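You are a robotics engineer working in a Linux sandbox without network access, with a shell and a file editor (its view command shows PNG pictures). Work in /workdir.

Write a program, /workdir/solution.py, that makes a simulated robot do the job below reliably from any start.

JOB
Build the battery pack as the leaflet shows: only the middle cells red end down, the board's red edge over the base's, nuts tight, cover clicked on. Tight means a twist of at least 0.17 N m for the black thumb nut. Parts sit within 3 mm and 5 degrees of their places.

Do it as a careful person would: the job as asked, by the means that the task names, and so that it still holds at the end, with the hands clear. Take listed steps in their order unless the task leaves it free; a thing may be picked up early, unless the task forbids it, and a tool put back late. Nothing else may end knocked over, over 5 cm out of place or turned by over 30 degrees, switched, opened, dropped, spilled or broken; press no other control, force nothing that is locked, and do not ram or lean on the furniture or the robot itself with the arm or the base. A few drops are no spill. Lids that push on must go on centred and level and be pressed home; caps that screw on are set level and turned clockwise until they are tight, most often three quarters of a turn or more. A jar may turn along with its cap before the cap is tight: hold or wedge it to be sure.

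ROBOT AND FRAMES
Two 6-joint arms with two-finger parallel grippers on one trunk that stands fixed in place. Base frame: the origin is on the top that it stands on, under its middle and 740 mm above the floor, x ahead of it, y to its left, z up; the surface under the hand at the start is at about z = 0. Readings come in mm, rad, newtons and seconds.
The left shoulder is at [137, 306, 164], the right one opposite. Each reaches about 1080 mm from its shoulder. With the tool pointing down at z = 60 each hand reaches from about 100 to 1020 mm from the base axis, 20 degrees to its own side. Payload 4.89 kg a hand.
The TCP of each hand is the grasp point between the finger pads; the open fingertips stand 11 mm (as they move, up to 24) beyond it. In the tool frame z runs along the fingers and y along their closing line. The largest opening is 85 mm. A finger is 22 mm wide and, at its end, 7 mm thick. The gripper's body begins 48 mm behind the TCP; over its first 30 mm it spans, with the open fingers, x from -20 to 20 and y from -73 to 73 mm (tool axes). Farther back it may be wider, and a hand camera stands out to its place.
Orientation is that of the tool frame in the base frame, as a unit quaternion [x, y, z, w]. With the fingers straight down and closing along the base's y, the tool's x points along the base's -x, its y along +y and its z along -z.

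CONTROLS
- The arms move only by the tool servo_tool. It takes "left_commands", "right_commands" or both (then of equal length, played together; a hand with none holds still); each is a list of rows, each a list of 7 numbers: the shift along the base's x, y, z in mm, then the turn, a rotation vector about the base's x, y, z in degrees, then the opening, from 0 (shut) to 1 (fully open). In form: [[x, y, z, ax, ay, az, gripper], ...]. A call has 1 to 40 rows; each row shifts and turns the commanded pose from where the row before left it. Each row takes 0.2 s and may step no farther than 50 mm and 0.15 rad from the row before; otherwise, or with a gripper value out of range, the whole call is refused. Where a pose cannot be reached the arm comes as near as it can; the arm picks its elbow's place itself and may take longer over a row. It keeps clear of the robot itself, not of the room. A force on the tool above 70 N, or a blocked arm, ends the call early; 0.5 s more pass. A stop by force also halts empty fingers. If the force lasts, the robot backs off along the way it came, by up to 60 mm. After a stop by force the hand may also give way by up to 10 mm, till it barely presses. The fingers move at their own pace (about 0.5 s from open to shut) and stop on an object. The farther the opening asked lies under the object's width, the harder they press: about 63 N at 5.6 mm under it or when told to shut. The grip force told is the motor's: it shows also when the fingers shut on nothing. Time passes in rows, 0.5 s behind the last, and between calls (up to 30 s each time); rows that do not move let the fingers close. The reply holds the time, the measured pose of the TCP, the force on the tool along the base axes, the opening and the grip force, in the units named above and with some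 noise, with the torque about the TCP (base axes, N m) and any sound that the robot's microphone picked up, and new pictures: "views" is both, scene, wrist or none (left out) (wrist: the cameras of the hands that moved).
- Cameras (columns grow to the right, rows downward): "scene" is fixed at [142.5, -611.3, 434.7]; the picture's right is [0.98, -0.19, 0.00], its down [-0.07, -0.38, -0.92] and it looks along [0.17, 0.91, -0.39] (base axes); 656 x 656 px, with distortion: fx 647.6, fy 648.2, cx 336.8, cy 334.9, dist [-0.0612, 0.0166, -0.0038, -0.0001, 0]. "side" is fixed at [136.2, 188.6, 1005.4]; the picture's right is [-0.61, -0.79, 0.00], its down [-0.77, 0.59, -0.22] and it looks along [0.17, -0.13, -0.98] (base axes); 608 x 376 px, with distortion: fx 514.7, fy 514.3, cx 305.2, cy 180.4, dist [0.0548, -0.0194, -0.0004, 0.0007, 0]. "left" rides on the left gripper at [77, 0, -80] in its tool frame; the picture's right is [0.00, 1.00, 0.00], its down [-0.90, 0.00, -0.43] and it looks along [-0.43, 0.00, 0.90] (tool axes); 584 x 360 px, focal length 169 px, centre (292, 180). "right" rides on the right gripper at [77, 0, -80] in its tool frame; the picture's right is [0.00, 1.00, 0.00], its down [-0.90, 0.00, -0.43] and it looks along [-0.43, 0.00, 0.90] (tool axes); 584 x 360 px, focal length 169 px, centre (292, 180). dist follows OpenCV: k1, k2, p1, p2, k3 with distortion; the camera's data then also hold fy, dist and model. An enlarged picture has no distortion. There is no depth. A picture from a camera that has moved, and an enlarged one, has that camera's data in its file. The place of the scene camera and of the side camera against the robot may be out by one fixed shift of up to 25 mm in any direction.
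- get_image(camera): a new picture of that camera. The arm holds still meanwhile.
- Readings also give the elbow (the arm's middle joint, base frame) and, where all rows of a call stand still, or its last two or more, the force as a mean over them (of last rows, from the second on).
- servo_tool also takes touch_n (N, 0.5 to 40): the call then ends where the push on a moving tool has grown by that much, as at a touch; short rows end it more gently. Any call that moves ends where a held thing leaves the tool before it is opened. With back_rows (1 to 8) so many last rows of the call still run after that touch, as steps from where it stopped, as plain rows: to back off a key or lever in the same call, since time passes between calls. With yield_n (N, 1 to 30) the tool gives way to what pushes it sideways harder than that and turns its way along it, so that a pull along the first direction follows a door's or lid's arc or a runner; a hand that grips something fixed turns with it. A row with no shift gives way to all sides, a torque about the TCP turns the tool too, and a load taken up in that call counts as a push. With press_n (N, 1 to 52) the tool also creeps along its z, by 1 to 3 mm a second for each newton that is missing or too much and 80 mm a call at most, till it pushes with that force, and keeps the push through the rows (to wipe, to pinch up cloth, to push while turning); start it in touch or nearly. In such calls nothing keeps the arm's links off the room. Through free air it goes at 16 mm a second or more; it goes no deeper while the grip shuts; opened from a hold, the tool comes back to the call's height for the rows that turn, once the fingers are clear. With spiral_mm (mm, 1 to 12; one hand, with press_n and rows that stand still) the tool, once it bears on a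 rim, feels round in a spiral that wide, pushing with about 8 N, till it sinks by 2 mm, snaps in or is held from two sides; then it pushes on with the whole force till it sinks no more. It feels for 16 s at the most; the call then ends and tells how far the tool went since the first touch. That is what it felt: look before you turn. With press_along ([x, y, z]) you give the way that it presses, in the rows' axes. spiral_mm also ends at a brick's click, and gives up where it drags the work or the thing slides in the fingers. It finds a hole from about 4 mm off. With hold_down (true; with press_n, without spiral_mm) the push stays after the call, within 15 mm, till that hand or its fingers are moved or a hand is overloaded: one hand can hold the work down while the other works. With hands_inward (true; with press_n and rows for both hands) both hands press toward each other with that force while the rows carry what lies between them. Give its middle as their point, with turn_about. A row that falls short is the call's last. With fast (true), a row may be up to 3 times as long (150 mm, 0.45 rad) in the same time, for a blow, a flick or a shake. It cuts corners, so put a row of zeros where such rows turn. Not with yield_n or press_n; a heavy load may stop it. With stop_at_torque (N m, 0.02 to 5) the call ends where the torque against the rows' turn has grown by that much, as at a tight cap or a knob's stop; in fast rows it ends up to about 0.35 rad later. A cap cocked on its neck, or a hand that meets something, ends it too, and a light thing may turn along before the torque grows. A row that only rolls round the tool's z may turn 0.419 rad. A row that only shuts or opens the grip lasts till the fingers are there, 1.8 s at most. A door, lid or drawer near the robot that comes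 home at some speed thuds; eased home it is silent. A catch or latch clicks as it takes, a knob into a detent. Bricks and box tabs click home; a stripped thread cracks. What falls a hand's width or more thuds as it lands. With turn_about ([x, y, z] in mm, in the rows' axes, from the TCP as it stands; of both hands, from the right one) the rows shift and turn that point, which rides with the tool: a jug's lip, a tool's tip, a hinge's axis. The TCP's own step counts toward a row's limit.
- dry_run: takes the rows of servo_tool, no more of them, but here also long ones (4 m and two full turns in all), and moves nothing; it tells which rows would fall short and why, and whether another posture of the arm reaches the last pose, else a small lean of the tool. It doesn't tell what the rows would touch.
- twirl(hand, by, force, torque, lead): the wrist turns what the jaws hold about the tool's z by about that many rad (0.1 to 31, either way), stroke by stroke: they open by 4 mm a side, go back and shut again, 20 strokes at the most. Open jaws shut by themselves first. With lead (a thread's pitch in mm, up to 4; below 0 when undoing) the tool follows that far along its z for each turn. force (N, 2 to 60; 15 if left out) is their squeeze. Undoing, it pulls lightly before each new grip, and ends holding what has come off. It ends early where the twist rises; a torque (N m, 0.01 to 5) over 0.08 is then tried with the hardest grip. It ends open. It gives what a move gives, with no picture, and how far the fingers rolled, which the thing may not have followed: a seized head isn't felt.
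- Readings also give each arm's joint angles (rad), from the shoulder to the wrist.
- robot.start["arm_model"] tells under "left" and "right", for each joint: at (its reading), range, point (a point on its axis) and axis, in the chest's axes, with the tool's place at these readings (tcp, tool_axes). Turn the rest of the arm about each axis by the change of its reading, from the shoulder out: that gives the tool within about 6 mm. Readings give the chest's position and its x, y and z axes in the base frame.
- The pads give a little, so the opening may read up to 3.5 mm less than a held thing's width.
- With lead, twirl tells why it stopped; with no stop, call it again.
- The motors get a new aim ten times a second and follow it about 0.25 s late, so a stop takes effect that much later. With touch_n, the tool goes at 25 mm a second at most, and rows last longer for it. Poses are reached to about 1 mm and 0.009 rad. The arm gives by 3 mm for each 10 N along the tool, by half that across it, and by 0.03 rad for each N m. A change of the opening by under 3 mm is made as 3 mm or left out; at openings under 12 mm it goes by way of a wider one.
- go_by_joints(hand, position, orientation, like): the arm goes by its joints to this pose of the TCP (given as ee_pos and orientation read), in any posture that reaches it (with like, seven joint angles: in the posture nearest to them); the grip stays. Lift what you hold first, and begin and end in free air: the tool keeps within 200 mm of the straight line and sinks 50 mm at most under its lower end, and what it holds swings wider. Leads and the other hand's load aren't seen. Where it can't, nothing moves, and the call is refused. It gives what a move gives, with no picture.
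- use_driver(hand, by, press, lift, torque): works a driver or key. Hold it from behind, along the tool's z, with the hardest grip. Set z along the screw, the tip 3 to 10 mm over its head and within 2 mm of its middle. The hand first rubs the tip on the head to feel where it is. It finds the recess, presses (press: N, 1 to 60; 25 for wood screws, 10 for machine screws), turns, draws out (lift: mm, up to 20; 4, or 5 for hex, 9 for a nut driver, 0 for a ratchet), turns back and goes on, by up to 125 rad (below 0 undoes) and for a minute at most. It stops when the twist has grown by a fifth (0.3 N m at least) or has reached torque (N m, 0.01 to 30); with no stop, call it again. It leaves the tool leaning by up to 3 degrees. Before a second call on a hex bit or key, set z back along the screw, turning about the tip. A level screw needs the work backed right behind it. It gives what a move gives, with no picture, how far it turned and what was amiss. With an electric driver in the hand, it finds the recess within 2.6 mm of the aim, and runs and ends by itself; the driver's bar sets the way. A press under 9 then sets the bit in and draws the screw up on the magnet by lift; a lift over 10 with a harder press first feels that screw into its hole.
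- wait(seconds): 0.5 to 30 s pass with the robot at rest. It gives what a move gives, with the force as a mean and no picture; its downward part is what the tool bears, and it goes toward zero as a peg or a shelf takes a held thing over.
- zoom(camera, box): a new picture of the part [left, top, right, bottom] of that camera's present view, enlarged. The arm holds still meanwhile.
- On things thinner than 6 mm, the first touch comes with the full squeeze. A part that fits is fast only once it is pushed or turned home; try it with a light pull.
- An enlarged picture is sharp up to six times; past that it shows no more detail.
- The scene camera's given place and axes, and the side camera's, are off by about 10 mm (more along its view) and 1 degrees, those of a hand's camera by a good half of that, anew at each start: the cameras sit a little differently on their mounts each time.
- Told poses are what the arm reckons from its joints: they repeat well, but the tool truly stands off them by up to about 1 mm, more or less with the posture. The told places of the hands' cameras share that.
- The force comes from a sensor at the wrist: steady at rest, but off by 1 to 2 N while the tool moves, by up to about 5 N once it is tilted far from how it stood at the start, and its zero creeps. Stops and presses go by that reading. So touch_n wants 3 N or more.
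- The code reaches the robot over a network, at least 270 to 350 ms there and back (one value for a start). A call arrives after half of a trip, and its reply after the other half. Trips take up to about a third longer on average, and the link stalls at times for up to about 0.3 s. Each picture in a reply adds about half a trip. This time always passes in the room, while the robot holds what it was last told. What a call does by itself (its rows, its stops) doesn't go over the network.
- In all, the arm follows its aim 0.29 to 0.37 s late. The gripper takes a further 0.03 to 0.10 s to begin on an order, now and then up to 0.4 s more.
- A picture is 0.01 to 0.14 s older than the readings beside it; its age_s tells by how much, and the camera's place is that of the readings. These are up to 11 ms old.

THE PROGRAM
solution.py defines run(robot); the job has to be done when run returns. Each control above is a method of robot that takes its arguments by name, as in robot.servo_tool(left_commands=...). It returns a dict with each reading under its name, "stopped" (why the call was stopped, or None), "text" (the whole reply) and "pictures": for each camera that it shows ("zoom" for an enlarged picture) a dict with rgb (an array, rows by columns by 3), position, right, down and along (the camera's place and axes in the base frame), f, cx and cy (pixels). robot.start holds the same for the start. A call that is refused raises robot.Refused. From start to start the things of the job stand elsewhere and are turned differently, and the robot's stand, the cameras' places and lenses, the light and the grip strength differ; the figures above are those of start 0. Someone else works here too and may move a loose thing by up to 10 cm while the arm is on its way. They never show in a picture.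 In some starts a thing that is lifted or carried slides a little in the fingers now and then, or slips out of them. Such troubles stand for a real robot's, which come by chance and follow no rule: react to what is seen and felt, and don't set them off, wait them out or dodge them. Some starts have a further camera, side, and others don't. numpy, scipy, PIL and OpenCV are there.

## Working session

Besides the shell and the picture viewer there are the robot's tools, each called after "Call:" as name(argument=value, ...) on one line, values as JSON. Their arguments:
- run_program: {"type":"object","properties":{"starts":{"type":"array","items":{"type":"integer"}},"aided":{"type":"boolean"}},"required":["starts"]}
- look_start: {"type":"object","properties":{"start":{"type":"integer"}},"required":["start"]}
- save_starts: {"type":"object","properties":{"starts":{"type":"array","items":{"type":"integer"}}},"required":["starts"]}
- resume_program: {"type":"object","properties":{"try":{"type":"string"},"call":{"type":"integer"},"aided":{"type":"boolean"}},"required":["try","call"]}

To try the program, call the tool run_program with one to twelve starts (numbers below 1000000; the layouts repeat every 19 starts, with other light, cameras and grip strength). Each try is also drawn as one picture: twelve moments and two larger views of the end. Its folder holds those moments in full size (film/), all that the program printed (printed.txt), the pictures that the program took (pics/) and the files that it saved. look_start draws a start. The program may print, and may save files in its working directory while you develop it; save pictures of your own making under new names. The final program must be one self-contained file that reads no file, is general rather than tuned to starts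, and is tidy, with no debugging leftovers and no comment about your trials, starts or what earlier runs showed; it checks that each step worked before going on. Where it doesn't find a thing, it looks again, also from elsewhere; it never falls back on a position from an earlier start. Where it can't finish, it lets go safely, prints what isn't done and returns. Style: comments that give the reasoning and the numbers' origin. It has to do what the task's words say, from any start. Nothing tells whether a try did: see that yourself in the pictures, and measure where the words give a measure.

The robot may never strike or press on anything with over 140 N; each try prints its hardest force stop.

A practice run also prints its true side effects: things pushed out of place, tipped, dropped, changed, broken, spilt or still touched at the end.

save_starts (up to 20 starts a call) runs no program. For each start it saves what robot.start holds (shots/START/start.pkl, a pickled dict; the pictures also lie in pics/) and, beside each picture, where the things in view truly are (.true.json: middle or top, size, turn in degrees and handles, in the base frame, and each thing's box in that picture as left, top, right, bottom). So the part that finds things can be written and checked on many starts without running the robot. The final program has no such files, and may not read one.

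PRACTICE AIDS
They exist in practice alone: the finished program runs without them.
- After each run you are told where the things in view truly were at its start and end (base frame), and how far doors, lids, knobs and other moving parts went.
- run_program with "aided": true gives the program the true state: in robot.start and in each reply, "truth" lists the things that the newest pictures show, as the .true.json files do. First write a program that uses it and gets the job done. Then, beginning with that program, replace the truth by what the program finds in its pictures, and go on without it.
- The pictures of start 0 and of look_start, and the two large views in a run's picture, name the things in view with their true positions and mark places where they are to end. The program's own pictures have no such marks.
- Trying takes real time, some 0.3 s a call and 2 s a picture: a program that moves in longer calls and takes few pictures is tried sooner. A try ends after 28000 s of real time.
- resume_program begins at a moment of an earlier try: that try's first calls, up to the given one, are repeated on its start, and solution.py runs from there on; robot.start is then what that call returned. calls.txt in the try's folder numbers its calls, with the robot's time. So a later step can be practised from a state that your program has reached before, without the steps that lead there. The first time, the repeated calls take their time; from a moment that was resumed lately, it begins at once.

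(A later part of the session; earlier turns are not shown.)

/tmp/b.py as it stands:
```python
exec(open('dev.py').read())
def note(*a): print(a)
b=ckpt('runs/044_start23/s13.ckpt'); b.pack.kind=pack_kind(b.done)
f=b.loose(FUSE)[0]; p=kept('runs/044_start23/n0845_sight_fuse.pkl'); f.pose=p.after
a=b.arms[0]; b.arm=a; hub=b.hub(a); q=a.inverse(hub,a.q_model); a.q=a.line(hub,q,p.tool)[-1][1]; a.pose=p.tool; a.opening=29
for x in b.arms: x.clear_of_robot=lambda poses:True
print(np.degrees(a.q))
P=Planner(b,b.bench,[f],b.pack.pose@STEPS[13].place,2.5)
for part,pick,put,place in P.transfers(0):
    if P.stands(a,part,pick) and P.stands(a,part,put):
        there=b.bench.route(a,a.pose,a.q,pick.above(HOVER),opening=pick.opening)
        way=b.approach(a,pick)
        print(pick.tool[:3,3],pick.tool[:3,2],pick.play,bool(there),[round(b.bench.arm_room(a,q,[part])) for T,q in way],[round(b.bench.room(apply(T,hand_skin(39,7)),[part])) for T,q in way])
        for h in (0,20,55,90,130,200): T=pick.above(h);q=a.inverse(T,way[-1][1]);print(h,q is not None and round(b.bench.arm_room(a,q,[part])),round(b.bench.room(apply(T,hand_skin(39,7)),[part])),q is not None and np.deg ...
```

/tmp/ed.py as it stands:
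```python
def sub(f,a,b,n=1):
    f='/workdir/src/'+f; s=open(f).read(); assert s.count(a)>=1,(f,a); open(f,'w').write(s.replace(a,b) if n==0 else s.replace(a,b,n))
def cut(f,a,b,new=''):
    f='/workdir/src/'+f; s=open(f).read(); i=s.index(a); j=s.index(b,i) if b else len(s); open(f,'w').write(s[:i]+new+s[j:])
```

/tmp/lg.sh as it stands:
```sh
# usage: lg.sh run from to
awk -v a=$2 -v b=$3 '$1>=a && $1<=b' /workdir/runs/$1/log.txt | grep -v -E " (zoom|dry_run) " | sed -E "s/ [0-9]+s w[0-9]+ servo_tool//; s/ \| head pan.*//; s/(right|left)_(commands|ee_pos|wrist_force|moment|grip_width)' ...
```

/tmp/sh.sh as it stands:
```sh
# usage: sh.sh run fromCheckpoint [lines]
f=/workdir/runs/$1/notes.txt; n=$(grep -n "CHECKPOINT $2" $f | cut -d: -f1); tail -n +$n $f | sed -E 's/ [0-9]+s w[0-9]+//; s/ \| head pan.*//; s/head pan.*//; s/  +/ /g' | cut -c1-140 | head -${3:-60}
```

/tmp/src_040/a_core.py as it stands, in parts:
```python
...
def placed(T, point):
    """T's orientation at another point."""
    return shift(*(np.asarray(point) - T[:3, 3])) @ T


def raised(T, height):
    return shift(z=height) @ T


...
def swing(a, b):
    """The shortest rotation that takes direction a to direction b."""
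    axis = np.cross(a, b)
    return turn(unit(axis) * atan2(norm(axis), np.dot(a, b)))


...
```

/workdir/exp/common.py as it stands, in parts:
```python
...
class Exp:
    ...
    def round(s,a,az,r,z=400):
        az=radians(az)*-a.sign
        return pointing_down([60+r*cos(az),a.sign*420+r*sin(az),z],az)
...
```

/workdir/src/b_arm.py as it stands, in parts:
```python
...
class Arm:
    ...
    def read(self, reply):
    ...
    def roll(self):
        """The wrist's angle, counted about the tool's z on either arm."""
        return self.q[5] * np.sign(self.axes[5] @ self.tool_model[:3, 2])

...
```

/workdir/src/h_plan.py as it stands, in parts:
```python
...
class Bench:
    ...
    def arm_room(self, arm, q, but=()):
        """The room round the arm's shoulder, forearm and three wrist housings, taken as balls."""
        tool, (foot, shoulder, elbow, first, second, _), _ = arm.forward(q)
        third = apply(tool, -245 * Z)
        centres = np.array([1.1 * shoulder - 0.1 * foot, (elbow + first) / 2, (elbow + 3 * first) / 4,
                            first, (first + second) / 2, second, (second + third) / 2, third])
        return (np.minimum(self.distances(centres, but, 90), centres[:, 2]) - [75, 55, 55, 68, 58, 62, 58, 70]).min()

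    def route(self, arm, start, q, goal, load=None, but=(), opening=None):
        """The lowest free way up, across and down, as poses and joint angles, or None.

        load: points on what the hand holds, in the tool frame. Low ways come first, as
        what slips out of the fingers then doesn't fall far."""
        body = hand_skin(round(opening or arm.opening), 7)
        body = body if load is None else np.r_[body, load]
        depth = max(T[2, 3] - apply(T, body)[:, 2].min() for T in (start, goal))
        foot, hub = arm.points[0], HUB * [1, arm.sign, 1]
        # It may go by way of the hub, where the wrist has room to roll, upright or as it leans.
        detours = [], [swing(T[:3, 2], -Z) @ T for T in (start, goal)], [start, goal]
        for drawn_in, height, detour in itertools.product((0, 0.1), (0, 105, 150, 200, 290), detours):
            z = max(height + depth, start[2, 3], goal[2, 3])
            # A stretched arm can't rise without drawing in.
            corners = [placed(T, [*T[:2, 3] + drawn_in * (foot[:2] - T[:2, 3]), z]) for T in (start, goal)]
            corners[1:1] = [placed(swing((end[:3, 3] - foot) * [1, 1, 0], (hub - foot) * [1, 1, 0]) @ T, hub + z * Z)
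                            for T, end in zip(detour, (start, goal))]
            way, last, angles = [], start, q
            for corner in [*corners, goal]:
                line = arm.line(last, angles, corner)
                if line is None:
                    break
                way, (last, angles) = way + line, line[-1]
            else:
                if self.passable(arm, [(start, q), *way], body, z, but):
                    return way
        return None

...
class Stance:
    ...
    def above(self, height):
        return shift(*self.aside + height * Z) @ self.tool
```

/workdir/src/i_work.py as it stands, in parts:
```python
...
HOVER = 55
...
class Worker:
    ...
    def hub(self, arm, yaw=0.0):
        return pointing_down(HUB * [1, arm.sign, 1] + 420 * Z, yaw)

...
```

```bash
cd /workdir; export OMP_NUM_THREADS=1; python - <<'E' | head -3
s=open('/tmp/b.py').read().split('        way=b.approach')[0].replace("print(np.degrees(a.q))","")+'''        op=b.bench.passable
        def pas(arm,way,body,z,but):
            print(round(z),[(round(b.bench.arm_room(arm,q,but)),*T[:2,3].round().astype(int).tolist(),round(np.degrees(q[5]))) for T,q in way][-9:]);return op(arm,way,body,z,but)
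        b.bench.passable=pas
        b.bench.route(a,a.pose,a.q,pick.above(HOVER),opening=pick.opening);break
'''
exec(s)
E
cat src/i_zzwrench.py; bash /tmp/lg.sh 044_start20 813 822 200
```

```text
81 [(6, 149, 101, 76), (-11, 147, 102, 56), (-24, 146, 103, 37), (-28, 144, 104, 17), (-20, 143, 105, -2), (-9, 141, 106, -21), (3, 139, 107, -39), (11, 138, 108, -57), (11, 138, 108, -57)]
81 [(11, 330, -200, -40), (11, 330, -200, -65), (11, 330, -200, -91), (11, 292, -138, -81), (11, 253, -77, -73), (-2, 215, -15, -66), (-57, 176, 46, -61), (11, 138, 108, -57), (11, 138, 108, -57)]
81 [(11, 330, -200, -21), (11, 330, -200, -39), (11, 330, -200, -56), (11, 292, -138, -55), (11, 253, -77, -54), (-15, 215, -15, -54), (-26, 176, 46, -55), (11, 138, 108, -57), (11, 138, 108, -57)]
# ---------------------------------------------------------------------------------------
# Turning a nut
# ---------------------------------------------------------------------------------------

# The job asks for 0.17 N m, and the reading is good to 0.02.
TIGHT, TIGHT_ENOUGH = 0.26, 0.21
PITCH, THREAD = 0.8, 4.8      # an M5 nut that is set on its stud has six turns to go
# The knurled rim grips like an octagon: 23 mm across its flats and 25 across its corners.
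FLAT, NUT_OPENING = pi / 4, 32


class Wrench:
    """A hand that stands round a nut, with its fingertips at a level 2 mm over the sockets."""

    def __init__(self, arm, level):
        self.arm, self.level = arm, level
        self.idle = 0      # what the twist reads with open fingers

    def roll_range(self, has_room):
        """The angles between which the wrist can roll where it stands."""
        arm, hand, ends = self.arm, hand_skin(NUT_OPENING, 7), []
        for limit in arm.limits[5] + [0.1, -0.1]:
            angles = list(itertools.takewhile(lambda angle: has_room(apply(arm.pose @ turn(Z * angle), hand)),
                                              np.linspace(0, limit - arm.roll, 30)))
            while angles and not arm.clear_of_robot([arm.pose @ turn(Z * angle) for angle in angles[::-5][::-1]]):
                angles = angles[:-2]
            ends.append(arm.roll + (angles[-1] if angles else 0))
        if ends[1] - ends[0] < 1.2 * FLAT:
            raise GiveUp("the wrist has no room to turn the nut")
        return ends

    def rise(self):
        return self.arm.pose[2, 3] - self.level[2]

    def stand(self, rise):
        """Centres the open hand, and sets it upright so far over its level."""
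        arm = self.arm
        arm.follow([placed(swing(arm.pose[:3, 2], -Z) @ arm.pose, self.level + rise * Z)])

    def take_anew(self, low, depth):
        """Lets go, rolls back to the first flats after the angle low, and grips so far under the
        level. A grip beside the flats would itself turn the nut, or the pack with it."""
        arm = self.arm
        flats = arm.roll + FLAT / 2 * (arm.width > 24.2)
        back = low + (flats - low) % FLAT - arm.roll
        arm.relax()
        arm.grip(NUT_OPENING)
        self.stand(0.5)
        if not arm.send(arm.rolls(back) + arm.still(1), stop_at_torque=0.12):
            raise Trouble("the fingers met something by the nut")
        for _ in range(4):
            self.stand(0)
            if depth or -0.6 < self.rise() < 0.4:
                break
        if depth and not arm.feel(-(depth + self.rise()) * Z, 5, 1):
            raise Trouble("the fingers met something by the nut")
        self.idle = arm.moment[2]
        arm.grip(16)

    def holds(self):
        return self.arm.width > 21

    def run_down(self, low, high, height):
        """Turns the nut down from a height to near its seat, in strokes as long as the wrist allows.

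        These sweep over a socket, so the fingers have ever less of the rim as the nut sinks.
        For the last third of a turn that would be too little."""
        arm, left = self.arm, 2 * pi * (min(height, THREAD) / PITCH - 0.35)
        while left > 2 * FLAT:
            self.take_anew(low, 0)
            stroke = min(left, high - arm.roll)
            free = self.holds() and arm.push(8, arm.rolls(stroke) + arm.still(1), stop_at_torque=0.11)
            left -= stroke
            note("stroke", free, left / 2 / pi, arm.pose[:3, 3] - self.level, arm.width, arm.force, arm.moment)
            if not free or not self.holds():
                return

    def make_tight(self, low, high, seat):
        """Tightens the nut in short strokes with a deep grip, for which the fingers have to stay
        within 27 degrees of the pack's cross line. A push keeps the pack from turning along."""
        arm = self.arm
        across = arm.roll + atan2(-seat[:3, 1] @ arm.pose[:3, 0], seat[:3, 1] @ arm.pose[:3, 1]) + pi * np.arange(-3, 4)
        spans = np.clip(across[:, None] + np.radians([-27, 27]), low, high)
        low, high = max(spans, key=lambda span: np.ptp(span) - 0.01 * abs(span[0] - arm.roll))
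        if high - low < 1.15 * FLAT:
            raise GiveUp("the wrist has no room to tighten the nut")
        twists = [0.1]
        for _ in range(20):
            self.take_anew(low, 4.5)
            if not self.holds():
                raise Trouble("the nut is not between the fingers")
            # On its seat the twist grows by 0.2 N m a radian. It is read at rest after each bit,
            # and a single high reading may be a snag.
            while arm.roll < high - 0.06 and self.rise() > -6.5:
                bit = max(0.12, (TIGHT - max(twists[-2:])) / 0.35)
                arm.push(20, arm.rolls(min(bit, high - arm.roll), max(0.1, bit / 3)) + arm.still(3))
                twists.append(arm.moment[2] - self.idle)
                note("bit", twists[-1], arm.roll - low, arm.pose[:3, 3] - self.level, arm.width, arm.force)
                if sum(twist > TIGHT_ENOUGH for twist in twists) >= (2 if max(twists[-2:]) > TIGHT else 5):
                    return
        raise Trouble("the nut does not get tight")


813 {4 rows sum [ 0. 0. 0. -0.01 0.02 -4.58] g16.0, press_n: 20, press_along: [-0.0858869260998625, -0.11483075810467006, -0.9896652630653576]} => [285.5, 114.4, 113.4] | [-1.1, 0.7, 20.1] | [-0.04, 0
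814 {6 rows sum [ 0.73 0.99 8.52 0. -0. 0. ] g16.0} => [285.6, 114.4, 113.4] | [1.0, 2.6, 3.6] | [0.11, -0.13, 0.08] | 23.2
815 {1 rows sum [0. 0. 0. 0. 0. 0.] g32.0} => [285.7, 113.2, 112.2] | [0.8, -0.2, 0.8] | [-0.04, 0.05, 0.03] | 32.5
816 {3 rows sum [-0.1 0.6 6.52 -0.16 -0.2 -0. ] g32.0} => [285.9, 114.3, 120.1] | [0.6, 0.3, 0.6] | [-0.04, 0.07, 0.01] | 32.5
817 {3 rows sum [ 0. 0. 0. -0.03 0.28 45. ] g32.0, stop_at_torque: 0.12} => [285.8, 113.5, 120.0] | [0.4, -0.8, 2.6] | [-0.05, 0.01, 0.01] | 32.5
818 {3 rows sum [-0.2 0.3 -1.78 0.25 -0.07 0. ] g32.0} => [285.4, 114.1, 119.8] | [1.0, -3.2, 6.0] | [-0.14, -0.01, 0.01] | 32.8
819 {9 rows sum [ 0. 0. -6.08 -0. -0. -0. ] g32.0, touch_n: 5} => [285.4, 113.9, 120.1] | [0.5, -0.7, 2.1] | [0.01, 0.04, 0.01] | 32.5 | stopped in row 3 (right hand): the force on the tool changed by
820 {4 rows sum [0.04 0.06 0.49 0. 0. 0. ] g32.0} => [285.4, 113.9, 120.1] | [0.1, -0.7, 2.2] | [0.0, 0.02, 0.0] | 32.5
821 {1 rows sum [0. 0. 0. 0. 0. 0.] g32.0} => [285.4, 113.9, 120.1] | [0.2, -0.7, 2.4] | [0.0, 0.02, -0.01] | 32.5
822 {3 rows sum [0. 0. 3. 0. 0. 0.] g32.0, touch_n: 15} => [285.3, 113.9, 123.1] | [0.3, -0.1, 0.1] | [0.01, 0.03, 0.01] | 32.5
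```

```bash
cd /workdir; export OMP_NUM_THREADS=1; cat > /tmp/a.py <<'E'
exec(open('/tmp/ed.py').read())
cut('h_plan.py','        # It may go by way of the hub','        for drawn_in','''        # Near the trunk the wrist has no room to roll. It has, upright at the hub, or farther ahead.
        by_hub = [placed(swing((T[:3, 3] - foot) * [1, 1, 0], (hub - foot) * [1, 1, 0]) @ swing(T[:3, 2], -Z) @ T, hub)
                  for T in (start, goal)]
        detours = [], by_hub, [placed(T, [hub[0], T[1, 3], 0]) for T in (start, goal)]
''')
cut('h_plan.py','            corners[1:1] = [placed(swing','            way, last, angles = [], start, q','''            corners[1:1] = [raised(T, z) for T in detour]
''')
E
python - < /tmp/a.py; python - < /tmp/b.py | head -2; sed -n 40,70p /tmp/p2.py
```

```text
[ 65.18  15.1  114.77 129.46  89.59  95.45]
[137.57 107.98  25.84] [ 0.61 -0.36 -0.71] 11.5 True [11, 11, 6, -11, -24, -28, -20, -9, 3, 11, 11, 11] [15, 15, 15, 15, 15, 15, 15, 15, 15, 15, 15, 15]
def play(b,until=16):
    line=b.line
    if hasattr(b,'place_base') and not b.done: 
        t0=time.time();b.place_base();line.append(f'[{time.time()-t0:.0f}s]')
    for step in STEPS[len(b.done):until]:
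        t0=time.time();msgs.clear();b.dry=0
        try:
            put=b.fetch(b.loose(step.kind),b.pack.pose@step.place,step.entry+20);part=b.held
            if not b.travel(put.above(step.entry+40)): line.append('NOTRAVEL')
            m=msgs[-1];line.append(f'{m[1][:2]}'+(f'{m[4]}' if m[4] else '')+(f'(p{m[6]})' if m[6]<4 else '')+('A' if m[7].any() else '')+(f'(r{m[9]})' if m[9]<1.8 else ''))
        except Trouble as e:
            line.append('FAIL '+str(e));part=b.loose(step.kind)[0]
        if b.dry>8: line[-1]+=f'x{b.dry}'
        b.held=None;b.bench.parts.remove(part);b.done.append(step);b.pack.kind=pack_kind(b.done)
        if time.time()-t0>8: line[-1]+=f'[{time.time()-t0:.0f}s]'
if os.environ.get('L'):
  for n in map(int,os.environ['L'].split()):
    T0=time.time();b=setup(19+n);play(b);print(n,f'{time.time()-T0:.0f}s',' '.join(b.line),flush=True)
```

```bash
cd /workdir; grep -h calibrated runs/0[34]*/notes.txt | awk '{print $6}' | sort -n | uniq -c | tr '\n' ' '; cat build.py; python build.py exp/devrun.py
```

```text
      6 0.98       8 0.99      38 1.00 import sys,glob
src=''.join(open(f).read() for f in sorted(glob.glob('/workdir/src/*.py')))
for extra in sys.argv[1:]: src+='\n\n'+open(extra).read()
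open('/workdir/solution.py','w').write(src.rstrip()+'\n')
```

Call:
run_program(starts=[23,26,27,28,29,30,31])

```text
start 23: the program ran to its end; ended at 1984 s after 1183 calls; force stops 0; side effects: none; picture: runs/045_start23/film.png
truly, at the start (base frame, mm): battery pack base middle [291.0, 74.0, 44.0], turned -87.0 degrees; cell holder middle [122.0, 90.0, 9.0], turned 96.0 degrees; cell holder middle [283.0, 260.0, 9.0], turned 80.0 degrees; teal cell middle [281.0, -92.0, 38.0], turned 93.0 degrees; teal cell middle [279.0, -50.0, 38.0], turned 163.0 degrees; teal cell middle [196.0, -230.0, 32.0], turned 163.0 degrees; teal cell middle [325.0, -47.0, 38.0], turned -57.0 degrees; teal cell middle [329.0, -131.0, 38.0], turned 13.0 degrees; teal cell middle [327.0, -89.0, 38.0], turned 83.0 degrees; blue spacer middle [220.0, 55.0, 15.0], turned 84.0 degrees; blue spacer middle [199.0, -89.0, 15.0], turned 175.0 degrees; green contact board middle [413.0, -133.0, 21.0], turned -104.0 degrees; black thumb nut middle [385.0, 80.0, 8.0], turned 109.0 degrees; black thumb nut middle [493.0, 54.0, 8.0], turned -33.0 degrees; yellow blade fuse middle [434.0, 123.0, 3.0], turned -39.0 degrees; purple balance module middle [63.0, -86.0, 7.0], turned -93.0 degrees
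truly, at the end (base frame, mm): battery pack base middle [290.0, 76.0, 44.0], turned -89.0 degrees; cell holder middle [290.0, 76.0, 70.0], turned 91.0 degrees; cell holder middle [290.0, 76.0, 23.0], turned 91.0 degrees; teal cell middle [272.0, 100.0, 46.0], turned 94.0 degrees; teal cell middle [308.0, 77.0, 46.0], turned 166.0 degrees; teal cell middle [308.0, 53.0, 46.0], turned 170.0 degrees; teal cell middle [273.0, 52.0, 46.0], turned -55.0 degrees; teal cell middle [273.0, 76.0, 46.0], turned -26.0 degrees; teal cell middle [308.0, 101.0, 46.0], turned 106.0 degrees; blue spacer middle [291.0, 29.0, 46.0], turned 137.0 degrees; blue spacer middle [289.0, 123.0, 46.0], turned 168.0 degrees; green contact board middle [290.0, 76.0, 86.0], turned -89.0 degrees; black thumb nut middle [291.0, 29.0, 89.0], turned 16.0 degrees; black thumb nut middle [290.0, 123.0, 89.0], turned -84.0 degrees; yellow blade fuse middle [291.0, 60.0, 95.0], turned -89.0 degrees; purple balance module middle [290.0, 92.0, 96.0], turned 91.0 degrees
Trouble: the module is out of reach as it seems to lie.
Trouble: the module is not where it was.
BUILT
calls 1183 sim 1984 wall 3372

start 26: the program ran to its end; ended at 2515 s after 1382 calls; force stops 0; side effects: pack leaflet is still touched; picture: runs/045_start26/film.png
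truly, at the start (base frame, mm): battery pack base middle [141.0, 26.0, 44.0], turned -141.0 degrees; cell holder middle [189.0, 277.0, 9.0], turned 175.0 degrees; cell holder middle [277.0, 168.0, 9.0], turned 90.0 degrees; teal cell middle [234.0, -178.0, 38.0], turned 94.0 degrees; teal cell middle [231.0, -136.0, 38.0], turned 164.0 degrees; teal cell middle [237.0, -220.0, 38.0], turned -126.0 degrees; teal cell middle [261.0, -45.0, 32.0], turned 98.0 degrees; teal cell middle [283.0, -216.0, 38.0], turned 14.0 degrees; teal cell middle [280.0, -175.0, 38.0], turned 84.0 degrees; blue spacer middle [123.0, -106.0, 15.0], turned -23.0 degrees; blue spacer middle [268.0, -8.0, 15.0], turned 149.0 degrees; green contact board middle [419.0, -91.0, 14.0], turned 105.0 degrees; black thumb nut middle [339.0, 84.0, 8.0], turned 93.0 degrees; black thumb nut middle [400.0, 97.0, 8.0], turned 175.0 degrees; yellow blade fuse middle [409.0, -265.0, 3.0], turned -101.0 degrees; purple balance module middle [167.0, -214.0, 7.0], turned 88.0 degrees
truly, at the end (base frame, mm): battery pack base middle [180.0, 34.0, 44.0], turned -144.0 degrees; cell holder middle [179.0, 34.0, 23.0], turned -144.0 degrees; cell holder middle [179.0, 35.0, 70.0], turned 36.0 degrees; teal cell middle [209.0, 35.0, 46.0], turned 113.0 degrees; teal cell middle [169.0, 49.0, 46.0], turned 137.0 degrees; teal cell middle [189.0, 63.0, 46.0], turned -126.0 degrees; teal cell middle [170.0, 6.0, 46.0], turned 117.0 degrees; teal cell middle [190.0, 21.0, 46.0], turned 5.0 degrees; teal cell middle [150.0, 35.0, 46.0], turned 72.0 degrees; blue spacer middle [142.0, 8.0, 46.0], turned 28.0 degrees; blue spacer middle [218.0, 62.0, 46.0], turned 154.0 degrees; green contact board middle [179.0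, 34.0, 86.0], turned -144.0 degrees; black thumb nut middle [218.0, 62.0, 89.0], turned 30.0 degrees; black thumb nut middle [142.0, 7.0, 89.0], turned 93.0 degrees; yellow blade fuse middle [166.0, 25.0, 95.0], turned 36.0 degrees; purple balance module middle [192.0, 44.0, 96.0], turned 36.0 degrees
Trouble: the spacer is not where it was.
Trouble: the right arm did not get through: stopped in row 28 (right hand): the held thing left the tool; the commanded pose is now the measured one.
the module has slipped out
Trouble: the right arm did not get through: stopped in row 4 (right hand): the held thing left the tool; the commanded pose is now the measured one.
the cover has slipped out
Trouble: the cover is not free to be taken.
Trouble: the right hand met something on its way down.
Trouble: the right hand met something on its way down.
Trouble: the right hand met something on its way down.
Trouble: the right hand met something on its way down.
Trouble: the right hand met something on its way down.
Trouble: the right hand met something on its way down.
Trouble: the right hand met something on its way down.
Trouble: the right hand met something on its way down.
Traceback (most recent call last):
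  File "solution.py", line 2574, in run
    b.persist(b.attempt, step); save(b, f's{len(b.done):02d}')
    ~~~~~~~~~^^^^^^^^^^^^^^^^^
  File "solution.py", line 2484, in persist
    raise GiveUp("too many troubles in a row")
<run_path>.GiveUp: too many troubles in a row

calls 1382 sim 2514 wall 3910

start 27: the program ran to its end; ended at 1941 s after 1097 calls; force stops 0; side effects: none; picture: runs/045_start27/film.png
truly, at the start (base frame, mm): battery pack base middle [205.0, 2.0, 44.0], turned -177.0 degrees; cell holder middle [291.0, 170.0, 9.0], turned -90.0 degrees; cell holder middle [378.0, 113.0, 9.0], turned 98.0 degrees; teal cell middle [270.0, -200.0, 38.0], turned 90.0 degrees; teal cell middle [270.0, -158.0, 38.0], turned 160.0 degrees; teal cell middle [265.0, -290.0, 32.0], turned 160.0 degrees; teal cell middle [334.0, -26.0, 32.0], turned 180.0 degrees; teal cell middle [316.0, -242.0, 38.0], turned 10.0 degrees; teal cell middle [316.0, -200.0, 38.0], turned 80.0 degrees; blue spacer middle [121.0, 139.0, 15.0], turned -143.0 degrees; blue spacer middle [306.0, 52.0, 15.0], turned -99.0 degrees; green contact board middle [426.0, -186.0, 17.0], turned 10.0 degrees; black thumb nut middle [433.0, 15.0, 8.0], turned -111.0 degrees; black thumb nut middle [376.0, -26.0, 8.0], turned 91.0 degrees; yellow blade fuse middle [478.0, -316.0, 3.0], turned 92.0 degrees; purple balance module middle [118.0, -72.0, 7.0], turned 65.0 degrees
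truly, at the end (base frame, mm): battery pack base middle [200.0, 3.0, 44.0], turned -178.0 degrees; cell holder middle [201.0, 3.0, 23.0], turned -179.0 degrees; cell holder middle [200.0, 3.0, 70.0], turned 1.0 degrees; teal cell middle [176.0, 19.0, 46.0], turned 103.0 degrees; teal cell middle [201.0, -15.0, 46.0], turned 122.0 degrees; teal cell middle [224.0, 21.0, 46.0], turned 151.0 degrees; teal cell middle [225.0, -14.0, 46.0], turned -145.0 degrees; teal cell middle [200.0, 20.0, 46.0], turned -13.0 degrees; teal cell middle [177.0, -15.0, 46.0], turned 64.0 degrees; blue spacer middle [154.0, 2.0, 46.0], turned -147.0 degrees; blue spacer middle [247.0, 4.0, 46.0], turned -104.0 degrees; green contact board middle [200.0, 3.0, 86.0], turned -178.0 degrees; black thumb nut middle [247.0, 4.0, 89.0], turned -172.0 degrees; black thumb nut middle [153.0, 1.0, 89.0], turned -17.0 degrees; yellow blade fuse middle [184.0, 2.0, 95.0], turned 2.0 degrees; purple balance module middle [158.0, -76.0, 7.0], turned 87.0 degrees
Trouble: the nut is not where it was.
Trouble: the right arm did not get through: stopped in row 4 (right hand): the held thing left the tool; the commanded pose is now the measured one.
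the nut has slipped out
Trouble: the right arm did not get through: stopped in row 5 (right hand): the held thing left the tool; the commanded pose is now the measured one.
the module has slipped out
Trouble: the module is out of reach as it seems to lie.
Trouble: the module is out of reach as it seems to lie.
Trouble: the module is out of reach as it seems to lie.
Trouble: the module is out of reach as it seems to lie.
Trouble: the module is out of reach as it seems to lie.
Trouble: the module is out of reach as it seems to lie.
Trouble: the module is out of reach as it seems to lie.
Trouble: the module is out of reach as it seems to lie.
Trouble: the module is out of reach as it seems to lie.
Traceback (most recent call last):
  File "solution.py", line 2574, in run
    b.persist(b.attempt, step); save(b, f's{len(b.done):02d}')
    ~~~~~~~~~^^^^^^^^^^^^^^^^^
  File "solution.py", line 2484, in persist
    raise GiveUp("too many troubles in a row")
<run_path>.GiveUp: too many troubles in a row

calls 1097 sim 1940 wall 3420

start 28: the program ran to its end; ended at 1847 s after 1034 calls; force stops 0; side effects: none; picture: runs/045_start28/film.png
truly, at the start (base frame, mm): battery pack base middle [216.0, 135.0, 44.0], turned 102.0 degrees; cell holder middle [54.0, 175.0, 9.0], turned 33.0 degrees; cell holder middle [262.0, 313.0, 9.0], turned 75.0 degrees; teal cell middle [293.0, -102.0, 38.0], turned 88.0 degrees; teal cell middle [295.0, -60.0, 38.0], turned 158.0 degrees; teal cell middle [171.0, -190.0, 32.0], turned -11.0 degrees; teal cell middle [341.0, -61.0, 38.0], turned -62.0 degrees; teal cell middle [337.0, -145.0, 38.0], turned 8.0 degrees; teal cell middle [339.0, -103.0, 38.0], turned 78.0 degrees; blue spacer middle [369.0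, -206.0, 15.0], turned -177.0 degrees; green contact board middle [433.0, -97.0, 21.0], turned -101.0 degrees; black thumb nut middle [362.0, 202.0, 8.0], turned -72.0 degrees; black thumb nut middle [347.0, 104.0, 8.0], turned 126.0 degrees; orange pack cover middle [439.0, 250.0, 66.0], turned -85.0 degrees; leaflet middle [623.0, 102.0, 133.0], turned -87.0 degrees; leaflet middle [617.0, -495.0, 133.0], turned -90.0 degrees
truly, at the end (base frame, mm): battery pack base middle [212.0, 140.0, 44.0], turned 99.0 degrees; cell holder middle [212.0, 140.0, 23.0], turned 100.0 degrees; teal cell middle [225.0, 167.0, 46.0], turned 98.0 degrees; teal cell middle [191.0, 161.0, 46.0], turned 0.0 degrees; teal cell middle [194.0, 138.0, 46.0], turned 7.0 degrees; teal cell middle [233.0, 120.0, 46.0], turned 71.0 degrees; blue spacer middle [204.0, 187.0, 46.0], turned 154.0 degrees; green contact board middle [212.0, 141.0, 86.0], turned 100.0 degrees; black thumb nut middle [204.0, 187.0, 89.0], turned -138.0 degrees; black thumb nut middle [220.0, 94.0, 89.0], turned 50.0 degrees; orange pack cover middle [212.0, 140.0, 73.0], turned -80.0 degrees; fuse block middle [398.0, 13.0, 7.0], turned -90.0 degrees; cell block middle [316.0, -102.0, 12.0], turned -92.0 degrees; orange relay middle [268.0, 440.0, 29.0], turned 90.0 degrees; relay block middle [268.0, 440.0, 8.0], turned -90.0 degrees; board rest middle [433.0, -97.0, 7.0], turned -101.0 degrees
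BUILT
calls 1034 sim 1847 wall 3466

start 29: the program ran to its end; ended at 1147 s after 754 calls; force stops 0; side effects: stab leaflet was pushed out of place; picture: runs/045_start29/film.png
truly, at the start (base frame, mm): battery pack base middle [233.0, 75.0, 44.0], turned -90.0 degrees; cell holder middle [73.0, 256.0, 9.0], turned -3.0 degrees; cell holder middle [216.0, 230.0, 9.0], turned -59.0 degrees; teal cell middle [181.0, -94.0, 38.0], turned 98.0 degrees; teal cell middle [175.0, -52.0, 38.0], turned 168.0 degrees; teal cell middle [285.0, -141.0, 32.0], turned -173.0 degrees; teal cell middle [256.0, -45.0, 32.0], turned 1.0 degrees; teal cell middle [232.0, -129.0, 38.0], turned 18.0 degrees; teal cell middle [227.0, -87.0, 38.0], turned 88.0 degrees; blue spacer middle [138.0, 122.0, 15.0], turned -173.0 degrees; blue spacer middle [366.0, 80.0, 15.0], turned -61.0 degrees; green contact board middle [423.0, -167.0, 7.0], turned -96.0 degrees; black thumb nut middle [321.0, 138.0, 8.0], turned 16.0 degrees; black thumb nut middle [328.0, 203.0, 8.0], turned 172.0 degrees; yellow blade fuse middle [94.0, 63.0, 3.0], turned -142.0 degrees; purple balance module middle [445.0, -67.0, 7.0], turned -28.0 degrees
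truly, at the end (base frame, mm): battery pack base middle [233.0, 75.0, 44.0], turned -90.0 degrees; cell holder middle [234.0, 75.0, 70.0], turned -90.0 degrees; cell holder middle [234.0, 75.0, 23.0], turned -90.0 degrees; teal cell middle [251.0, 52.0, 46.0], turned 90.0 degrees; teal cell middle [251.0, 76.0, 46.0], turned 168.0 degrees; teal cell middle [216.0, 99.0, 46.0], turned -176.0 degrees; teal cell middle [251.0, 99.0, 46.0], turned 5.0 degrees; teal cell middle [216.0, 75.0, 46.0], turned -17.0 degrees; teal cell middle [216.0, 52.0, 46.0], turned 85.0 degrees; blue spacer middle [234.0, 122.0, 47.0], turned -170.0 degrees; blue spacer middle [233.0, 29.0, 47.0], turned -60.0 degrees; green contact board middle [311.0, 81.0, 11.0], turned -92.0 degrees; black thumb nut middle [322.0, 140.0, 8.0], turned 17.0 degrees; black thumb nut middle [328.0, 203.0, 8.0], turned 172.0 degrees; yellow blade fuse middle [94.0, 63.0, 3.0], turned -142.0 degrees; purple balance module middle [445.0, -67.0, 7.0], turned -28.0 degrees
Trouble: the right arm did not get through: stopped in row 12 (right hand): the held thing left the tool; the commanded pose is now the measured one.
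the board has slipped out
Traceback (most recent call last):
  File "solution.py", line 2574, in run
    b.persist(b.attempt, step); save(b, f's{len(b.done):02d}')
    ~~~~~~~~~^^^^^^^^^^^^^^^^^
  File "solution.py", line 2479, in persist
    self.recover()
    ~~~~~~~~~~~~^^
  File "solution.py", line 2472, in recover
    self.search()
    ~~~~~~~~~~~^^
  File "solution.py", line 1736, in search
    raise GiveUp(f"the {part.kind.name} is nowhere to be seen")
<run_path>.GiveUp: the board is nowhere to be seen

calls 754 sim 1146 wall 1297

start 30: the program ran to its end; ended at 1968 s after 1102 calls; force stops 0; side effects: none; picture: runs/045_start30/film.png
truly, at the start (base frame, mm): battery pack base middle [234.0, 222.0, 44.0], turned -92.0 degrees; cell holder middle [46.0, 235.0, 9.0], turned 175.0 degrees; cell holder middle [296.0, 422.0, 9.0], turned -74.0 degrees; teal cell middle [220.0, 50.0, 38.0], turned 90.0 degrees; teal cell middle [220.0, 92.0, 38.0], turned 160.0 degrees; teal cell middle [125.0, -8.0, 32.0], turned -147.0 degrees; teal cell middle [397.0, 230.0, 32.0], turned 50.0 degrees; teal cell middle [266.0, 8.0, 38.0], turned 10.0 degrees; teal cell middle [266.0, 50.0, 38.0], turned 80.0 degrees; blue spacer middle [353.0, 229.0, 15.0], turned 5.0 degrees; blue spacer middle [151.0, 210.0, 15.0], turned -94.0 degrees; green contact board middle [378.0, -14.0, 18.0], turned 166.0 degrees; black thumb nut middle [345.0, 279.0, 8.0], turned 151.0 degrees; black thumb nut middle [447.0, 273.0, 8.0], turned -112.0 degrees; yellow blade fuse middle [418.0, 100.0, 3.0], turned 34.0 degrees; purple balance module middle [69.0, 122.0, 7.0], turned 162.0 degrees
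truly, at the end (base frame, mm): battery pack base middle [234.0, 225.0, 44.0], turned -92.0 degrees; cell holder middle [234.0, 225.0, 23.0], turned 88.0 degrees; cell holder middle [234.0, 225.0, 70.0], turned -92.0 degrees; teal cell middle [251.0, 201.0, 46.0], turned 154.0 degrees; teal cell middle [217.0, 250.0, 46.0], turned 55.0 degrees; teal cell middle [251.0, 225.0, 46.0], turned 13.0 degrees; teal cell middle [252.0, 249.0, 46.0], turned 98.0 degrees; blue spacer middle [236.0, 272.0, 46.0], turned -1.0 degrees; green contact board middle [234.0, 225.0, 86.0], turned -92.0 degrees; black thumb nut middle [235.0, 272.0, 89.0], turned 110.0 degrees; black thumb nut middle [232.0, 178.0, 89.0], turned -168.0 degrees; yellow blade fuse middle [233.0, 209.0, 95.0], turned -92.0 degrees; purple balance module middle [234.0, 241.0, 96.0], turned 88.0 degrees; orange pack cover middle [234.0, 225.0, 73.0], turned 88.0 degrees; fuse block middle [348.0, 163.0, 7.0], turned -90.0 degrees; cell block middle [243.0, 50.0, 12.0], turned -90.0 degrees
Trouble: the nut is not where it was.
BUILT
calls 1102 sim 1968 wall 3565

start 31: the program ran to its end; ended at 2383 s after 1436 calls; force stops 0; side effects: stab leaflet was pushed out of place; stab burnt was pushed out of place; picture: runs/045_start31/film.png
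truly, at the start (base frame, mm): battery pack base middle [232.0, 101.0, 44.0], turned 89.0 degrees; cell holder middle [71.0, 200.0, 9.0], turned 112.0 degrees; cell holder middle [235.0, 303.0, 9.0], turned -90.0 degrees; teal cell middle [220.0, -50.0, 38.0], turned 90.0 degrees; teal cell middle [220.0, -8.0, 38.0], turned 160.0 degrees; teal cell middle [78.0, -2.0, 32.0], turned -146.0 degrees; teal cell middle [266.0, -8.0, 38.0], turned -60.0 degrees; teal cell middle [266.0, -92.0, 38.0], turned 10.0 degrees; teal cell middle [266.0, -50.0, 38.0], turned 80.0 degrees; blue spacer middle [156.0, 150.0, 15.0], turned -57.0 degrees; blue spacer middle [141.0, 29.0, 15.0], turned 53.0 degrees; green contact board middle [400.0, -4.0, 17.0], turned -1.0 degrees; black thumb nut middle [427.0, 82.0, 8.0], turned 103.0 degrees; black thumb nut middle [311.0, 175.0, 8.0], turned 41.0 degrees; yellow blade fuse middle [330.0, 245.0, 3.0], turned -87.0 degrees; purple balance module middle [371.0, -146.0, 7.0], turned 106.0 degrees
truly, at the end (base frame, mm): battery pack base middle [244.0, 75.0, 57.0], turned 92.0 degrees; cell holder middle [245.0, 81.0, 81.0], turned 92.0 degrees; cell holder middle [245.0, 71.0, 36.0], turned -88.0 degrees; teal cell middle [261.0, 100.0, 53.0], turned 79.0 degrees; teal cell middle [227.0, 76.0, 58.0], turned 150.0 degrees; teal cell middle [228.0, 52.0, 63.0], turned -46.0 degrees; teal cell middle [262.0, 77.0, 58.0], turned -16.0 degrees; teal cell middle [263.0, 53.0, 63.0], turned 78.0 degrees; blue spacer middle [246.0, 30.0, 68.0], turned -77.0 degrees; green contact board middle [245.0, 84.0, 97.0], turned 92.0 degrees; black thumb nut middle [242.0, 131.0, 91.0], turned 99.0 degrees; black thumb nut middle [246.0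, 39.0, 110.0], turned -77.0 degrees; yellow blade fuse middle [244.0, 102.0, 103.0], turned -88.0 degrees; purple balance module middle [317.0, 271.0, 7.0], turned -179.0 degrees; orange pack cover middle [192.0, 270.0, 35.0], turned -90.0 degrees; board rest middle [358.0, -40.0, 7.0], turned -90.0 degrees
Trouble: the spacer is not where it was.
Trouble: the right hand met something on its way down.
Trouble: the right arm did not get through: leant on something.
Trouble: the pack is not where it was.
Trouble: something is in the way under the module.
Traceback (most recent call last):
  File "solution.py", line 2574, in run
    b.persist(b.attempt, step); save(b, f's{len(b.done):02d}')
    ~~~~~~~~~^^^^^^^^^^^^^^^^^
  File "solution.py", line 2479, in persist
    self.recover()
    ~~~~~~~~~~~~^^
  File "solution.py", line 2472, in recover
    self.search()
    ~~~~~~~~~~~^^
  File "solution.py", line 1736, in search
    raise GiveUp(f"the {part.kind.name} is nowhere to be seen")
<run_path>.GiveUp: the pack is nowhere to be seen

calls 1436 sim 2382 wall 3927
```

```bash
cd /workdir; grep -n "TROUBLE\|CHECKPOINT s1[1-9]" runs/045_start31/notes.txt | cut -c1-120; bash /tmp/sh.sh 045_start31 s14 50
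```

```text
113:451 710s w853 TROUBLE the spacer is not where it was
150:574 CHECKPOINT s11
178:702 CHECKPOINT s12
206:832 CHECKPOINT s13
252:1064 CHECKPOINT s14
272:1140 1949s w3526 TROUBLE the right hand met something on its way down
274:1150 1968s w3583 TROUBLE the right arm did not get through: leant on something
283:1186 2028s w3650 TROUBLE the pack is not where it was
285:1197 2052s w3694 TROUBLE something is in the way under the module
1064 CHECKPOINT s14
1080 chosen module right 1 135 38 5.20 [0. 0. 0.] 36 6.50
1082 sight module 0.78 1.00 at [ 370.9 -142.3 7. ] d [ 0.71 0.45 -0.01] r [ 0.09 -0.03 -1.33]
1086 sight module 0.97 1.00 at [ 370.1 -142.4 6.9] d [-0.75 -0.13 -0.05] r [-0.08 0.04 1.19]
1089 gripped module 26.00 0.00 at [-6.8 0.4 23.4] d [-0.55 0.44 0.84] r [ 0.98 0.28 -1.11]
1094 in hand module0.82 0.82 1.00 at [366.4 195.2 61.8] d [ 0.18 -0.1 0.14] r [ 0.26 -0.17 -0.33]
1101 sight module 0.89 1.00 at [366.6 196.3 7. ] d [-0.07 -0.06 0.12] r [-0.32 0.21 1. ]
1106 chosen module right 0 45 46 11.50 [0. 0. 0.] 36 5.70
1108 sight module 0.73 1.00 at [366.4 195.9 7. ] d [-0.19 -0.41 -0.01] r [ 0.08 0.01 -0.38]
1111 sight module 0.90 1.00 at [366.4 195.7 7. ] d [ 0.02 -0.14 0. ] r [-0.01 -0.07 0.05]
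1114 gripped module 26.00 0.00 at [-0.5 -0.1 29. ] d [-0.4 -0.07 0.34] r [ 0.02 -0.15 -0.14]
1119 sight pack 0.81 0.90 at [232.7 102.8 0.3] d [0.01 0.16 0.09] r [ 0.18 -0.31 0.03]
1119 on pack board 0.88 0.87 at [232.7 103.1 79.4] d [0.05 0.15 0.1 ] r [0.24 0.06 0.09]
1122 in hand module0.88 0.88 0.99 at [232.5 87.6 132.3] d [-0.04 0.25 0.12] r [ 0.15 0.14 -0.02]
1130 press 24 
1132 in hand module0.82 0.82 0.99 at [232.6 87.2 96.8] d [-0.19 -0.14 -0.03] r [ 0.13 -0.06 -0.05]
1132 plug 0 4.49 8.20
1133 pull 5.80
1134 pull 1.00
1135 pull -1.30
1140 TROUBLE the right hand met something on its way down
1148 in hand module0.82 0.82 0.98 at [ 422.7 -139.6 61.3] d [0.45 0.24 0.36] r [0.18 1. 0.18]
1150 TROUBLE the right arm did not get through: leant on something
1158 in hand module0.86 0.86 1.00 at [ 426. -145.8 61.1] d [-0.41 0.14 -0.22] r [ 0.12 0.08 -0. ]
1165 sight module 0.72 1.00 at [ 427.3 -146.3 7. ] d [ 0.84 -0.26 0.21] r [ 0.09 -0.17 0.02]
1170 chosen module right 0 55 46 11.10 [0. 0. 0.] 36 5.40
1172 sight module 0.87 1.00 at [ 427. -146.8 7. ] d [-0.3 -0.47 -0.01] r [ 0.11 0.07 -0.38]
1175 sight module 0.96 1.00 at [ 427. -146.8 7. ] d [ 0.03 0.01 -0.01] r [0. 0.04 0.02]
1178 gripped module 26.00 0.00 at [ 0.8 0. 26.7] d [0.16 0.03 0.01] r [ 0.1 -0.13 -0.08]
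1183 sight pack 0.29 0.71 at [247.4 97.2 -0.3] d [14.72 -5.63 -0.62] r [-0.04 -0.49 2.96]
1186 sight pack 0.28 0.46 at [235.2 98.5 0.1] d [ 2.54 -4.3 -0.14] r [-0.03 -0.43 8.07]
1186 TROUBLE the pack is not where it was
1194 in hand module0.80 0.80 1.00 at [412.2 270.2 61.8] d [-0.01 0.19 0. ] r [-0.03 1.19 -0.1 ]
1197 TROUBLE something is in the way under the module
1205 in hand module0.80 0.80 1.00 at [312.9 269.7 61.6] d [ 0.11 -0.06 0.1 ] r [-0.06 0.75 0.1 ]
1212 sight module 0.86 1.00 at [313.4 270.6 7. ] d [ 0.2 -0.27 -0.1 ] r [0.04 0.05 0.23]
```

View /workdir/runs/045_start31/film.png

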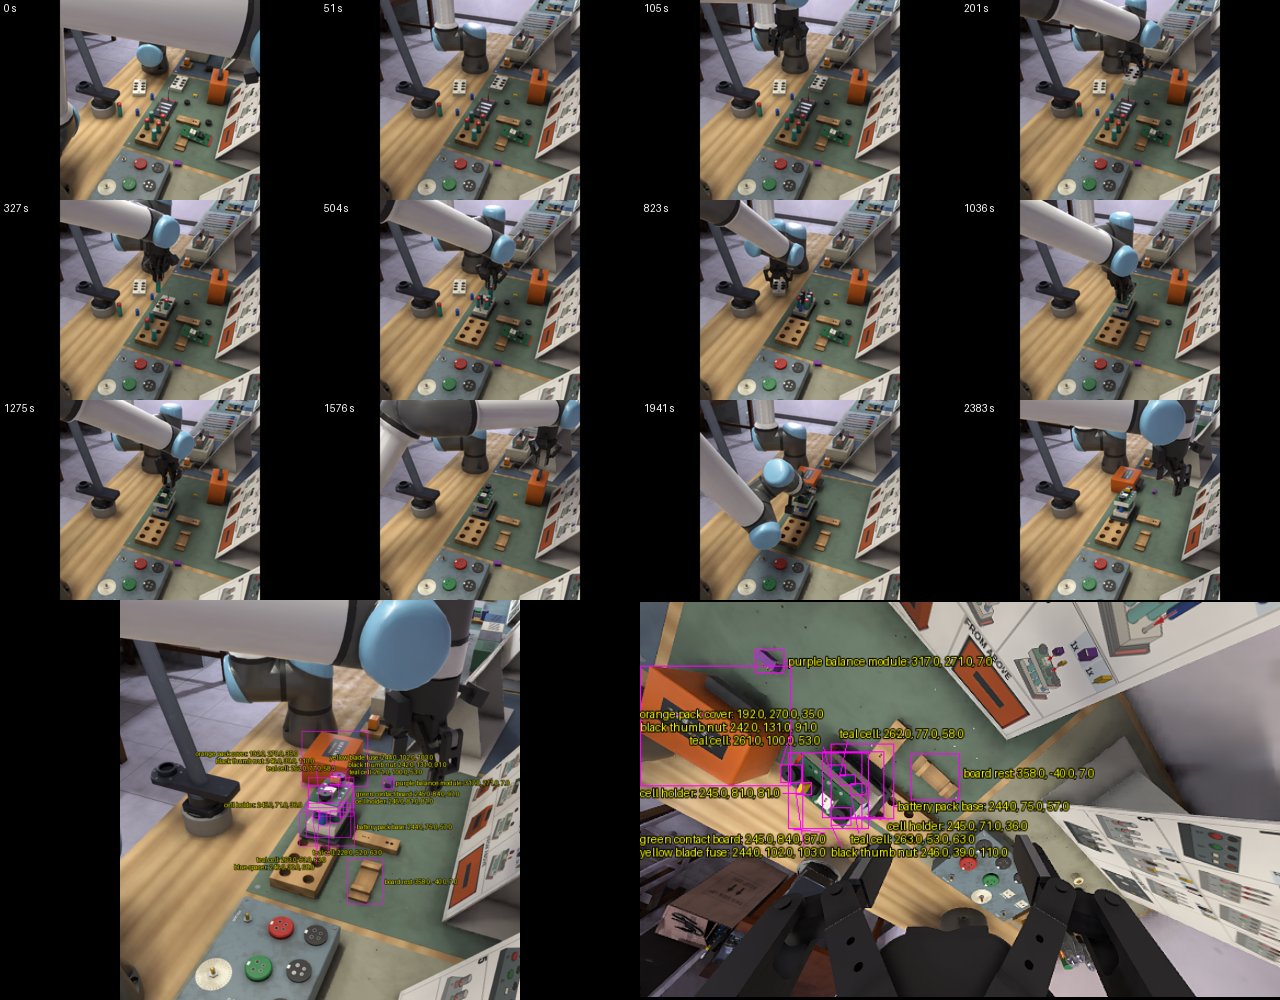

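```bash
cd /workdir; bash /tmp/lg.sh 045_start31 1130 1151 400 | sed -E 's/press_along[^}]*//; s/stopped in row.*asked/TOUCH/' | cut -c1-300; bash /tmp/sh.sh 045_start31 s13 46 | grep -E "chosen|in hand"; grep -c . runs/045_start31/calls.txt; ls runs/045_start31 | grep -v "^n[0-9]"
```

```text
1130 {8 rows sum [0. 0. 0. 0. 0. 0.] g17.0, press_n: 24, } => [233.0, 65.7, 116.6] | [2.0, -4.2, 21.5] | [0.26, -0.09, -0.13] | 26.0
1131 {5 rows sum [ 0.91 -0.83 6.48 0. 0. 0. ] g17.0} => [233.0, 66.1, 116.8] | [-0.1, -1.2, 7.2] | [0.05, -0.04, -0.08] | 26.0
1133 {4 rows sum [ 0. 0. 1.3 -0. -0. -0. ] g17.0} => [233.1, 66.2, 116.9] | [0.0, -1.6, 4.8] | [-0.02, -0.01, -0.06] | 26.0
1134 {4 rows sum [ 0. 0. 1.3 -0. 0. 0. ] g17.0} => [233.2, 66.3, 117.3] | [0.5, -1.1, 0.0] | [-0.12, -0.03, -0.06] | 26.0
1135 {4 rows sum [ 0. 0. 1.3 -0. -0. 0. ] g17.0} => [233.1, 66.4, 117.4] | [1.0, -1.6, -2.3] | [-0.15, -0.02, -0.06] | 26.0
1136 {3 rows sum [ 0.58 0.34 14.97 0.44 0.38 0.01] g17.0} => [232.7, 67.5, 131.3] | [-0.2, 1.1, -7.3] | [-0.2, -0.04, -0.07] | 26.0
1137 {3 rows sum [ 0.98 -0.76 -0.93 -0.1 0.05 -0.04] g17.0} => [234.3, 66.7, 130.6] | [-0.2, 1.1, -6.8] | [-0.17, -0.04, -0.06] | 26.0
1138 {3 rows sum [-0.62 0.04 -2.23 -0.03 -0.03 -0.07] g17.0} => [234.0, 65.6, 130.0] | [1.3, -1.1, -2.3] | [-0.16, -0.04, -0.06] | 26.0
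1139 {3 rows sum [-0.32 1.14 -3.63 -0.18 0.12 -0.01] g17.0} => [234.1, 65.4, 129.5] | [0.6, -6.4, 7.3] | [-0.15, -0.09, -0.07] | 26.0
1140 {4 rows sum [ 0.29 -0.26 2.03 0. -0. -0. ] g17.0} => [234.0, 66.1, 129.6] | [0.1, -3.4, 1.5] | [-0.11, -0.06, -0.06] | 26.0
1141 {3 rows sum [ 0. 0. 3. -0. 0. 0.] g17.0, touch_n: 15} => [233.7, 67.0, 130.0] | [0.8, -0.6, -4.3] | [-0.07, -0.08, -0.11] | 26.0
1142 {16 rows sum [ 0. 0. 70. -0. 0. -0.] g17.0, touch_n: 15} => [233.8, 67.3, 201.2] | [0.2, 1.3, -7.6] | [-0.17, 0.02, -0.01] | 26.0
1145 {25 rows sum [ 209.43 -207.3 -118.89 -78.63 75.88 -51.8 ] g17.0} => [442.2, -140.2, 82.2] | [0.3, 0.9, 0.6] | [-0.08, -0.08, 0.09] | 26.0
1147 {5 rows sum [ 1.03 0.2 0.11 0.11 0.23 -0.04] g17.0} => [443.3, -139.9, 82.3] | [0.1, 0.8, 0.2] | [-0.07, -0.06, 0.08] | 26.0
1149 {3 rows sum [ 0. -0.69 -3.97 0.51 -0.85 -0.29] g17.0} => [443.4, -140.4, 78.4] | [0.4, 0.7, 0.3] | [-0.06, -0.05, 0.07] | 26.0
1150 {3 rows sum [ 0. 0. -10.07 0. -0. -0. ] g17.0} => [444.2, -140.2, 69.3] | [0.6, 0.7, 0.3] | [-0.07, -0.03, 0.08] | 26.0 | the right forearm leant on something, up to 10 N
1151 {3 rows sum [ 0. 0. 3. 0. -0. 0.] g17.0, touch_n: 15} => [443.4, -140.2, 71.2] | [0.6, 0.2, 0.4] | [-0.03, -0.04, 0.01] | 26.0 | the right forearm leant on something, up to 8 N
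858 chosen cover right 1 0 34 11.50 [0. 0. 0.] 24 6.50
871 in hand cover0.94 0.94 0.98 at [400. 182.3 53.2] d [-0.28 0.45 0.72] r [-0.21 -0.02 0.09]
904 chosen cover right 1 0 34 11.50 [0. 0. 0.] 24 6.50
917 in hand cover0.93 0.93 0.98 at [420.1 270.3 53.2] d [-0.37 0. 0.5 ] r [-0.13 0.26 -0.25]
951 chosen cover right 1 45 85.00 11.50 [0. 0. 0.] 78 6.50
965 in hand cover0.62 0.90 0.97 at [122.2 270.3 90.4] d [-0.09 -0.13 1.14] r [ 0.27 -0.13 -0.08]
981 chosen fuse right 1 90 39 11.50 [0. 0. 0.] 29 6.50
994 in hand fuse0.69 0.69 0.84 at [370. 253.9 56.6] d [-0.21 -0.13 -0.2 ] r [-0.17 0.62 0.15]
1012 chosen fuse left 0 55 39 11.50 [0. 0. 0.] 29 3.50
1028 in hand fuse0.90 0.90 0.87 at [233. 117.8 123.7] d [-0.09 0.33 -0.08] r [-0.38 0.66 0.57]
1041 in hand fuse0.52 0.70 0.74 at [232.9 118.1 97. ] d [ 0.5 -0.04 -0.59] r [-0.04 6.93 0.03]
1436
calls.txt
film
film.png
log.txt
notes.txt
pics
printed.txt
s00.ckpt
s01.ckpt
s02.ckpt
s03.ckpt
s04.ckpt
s05.ckpt
s06.ckpt
s07.ckpt
s08.ckpt
s09.ckpt
s10.ckpt
s11.ckpt
s12.ckpt
s13.ckpt
s14.ckpt
solution.py
stock.ckpt
```

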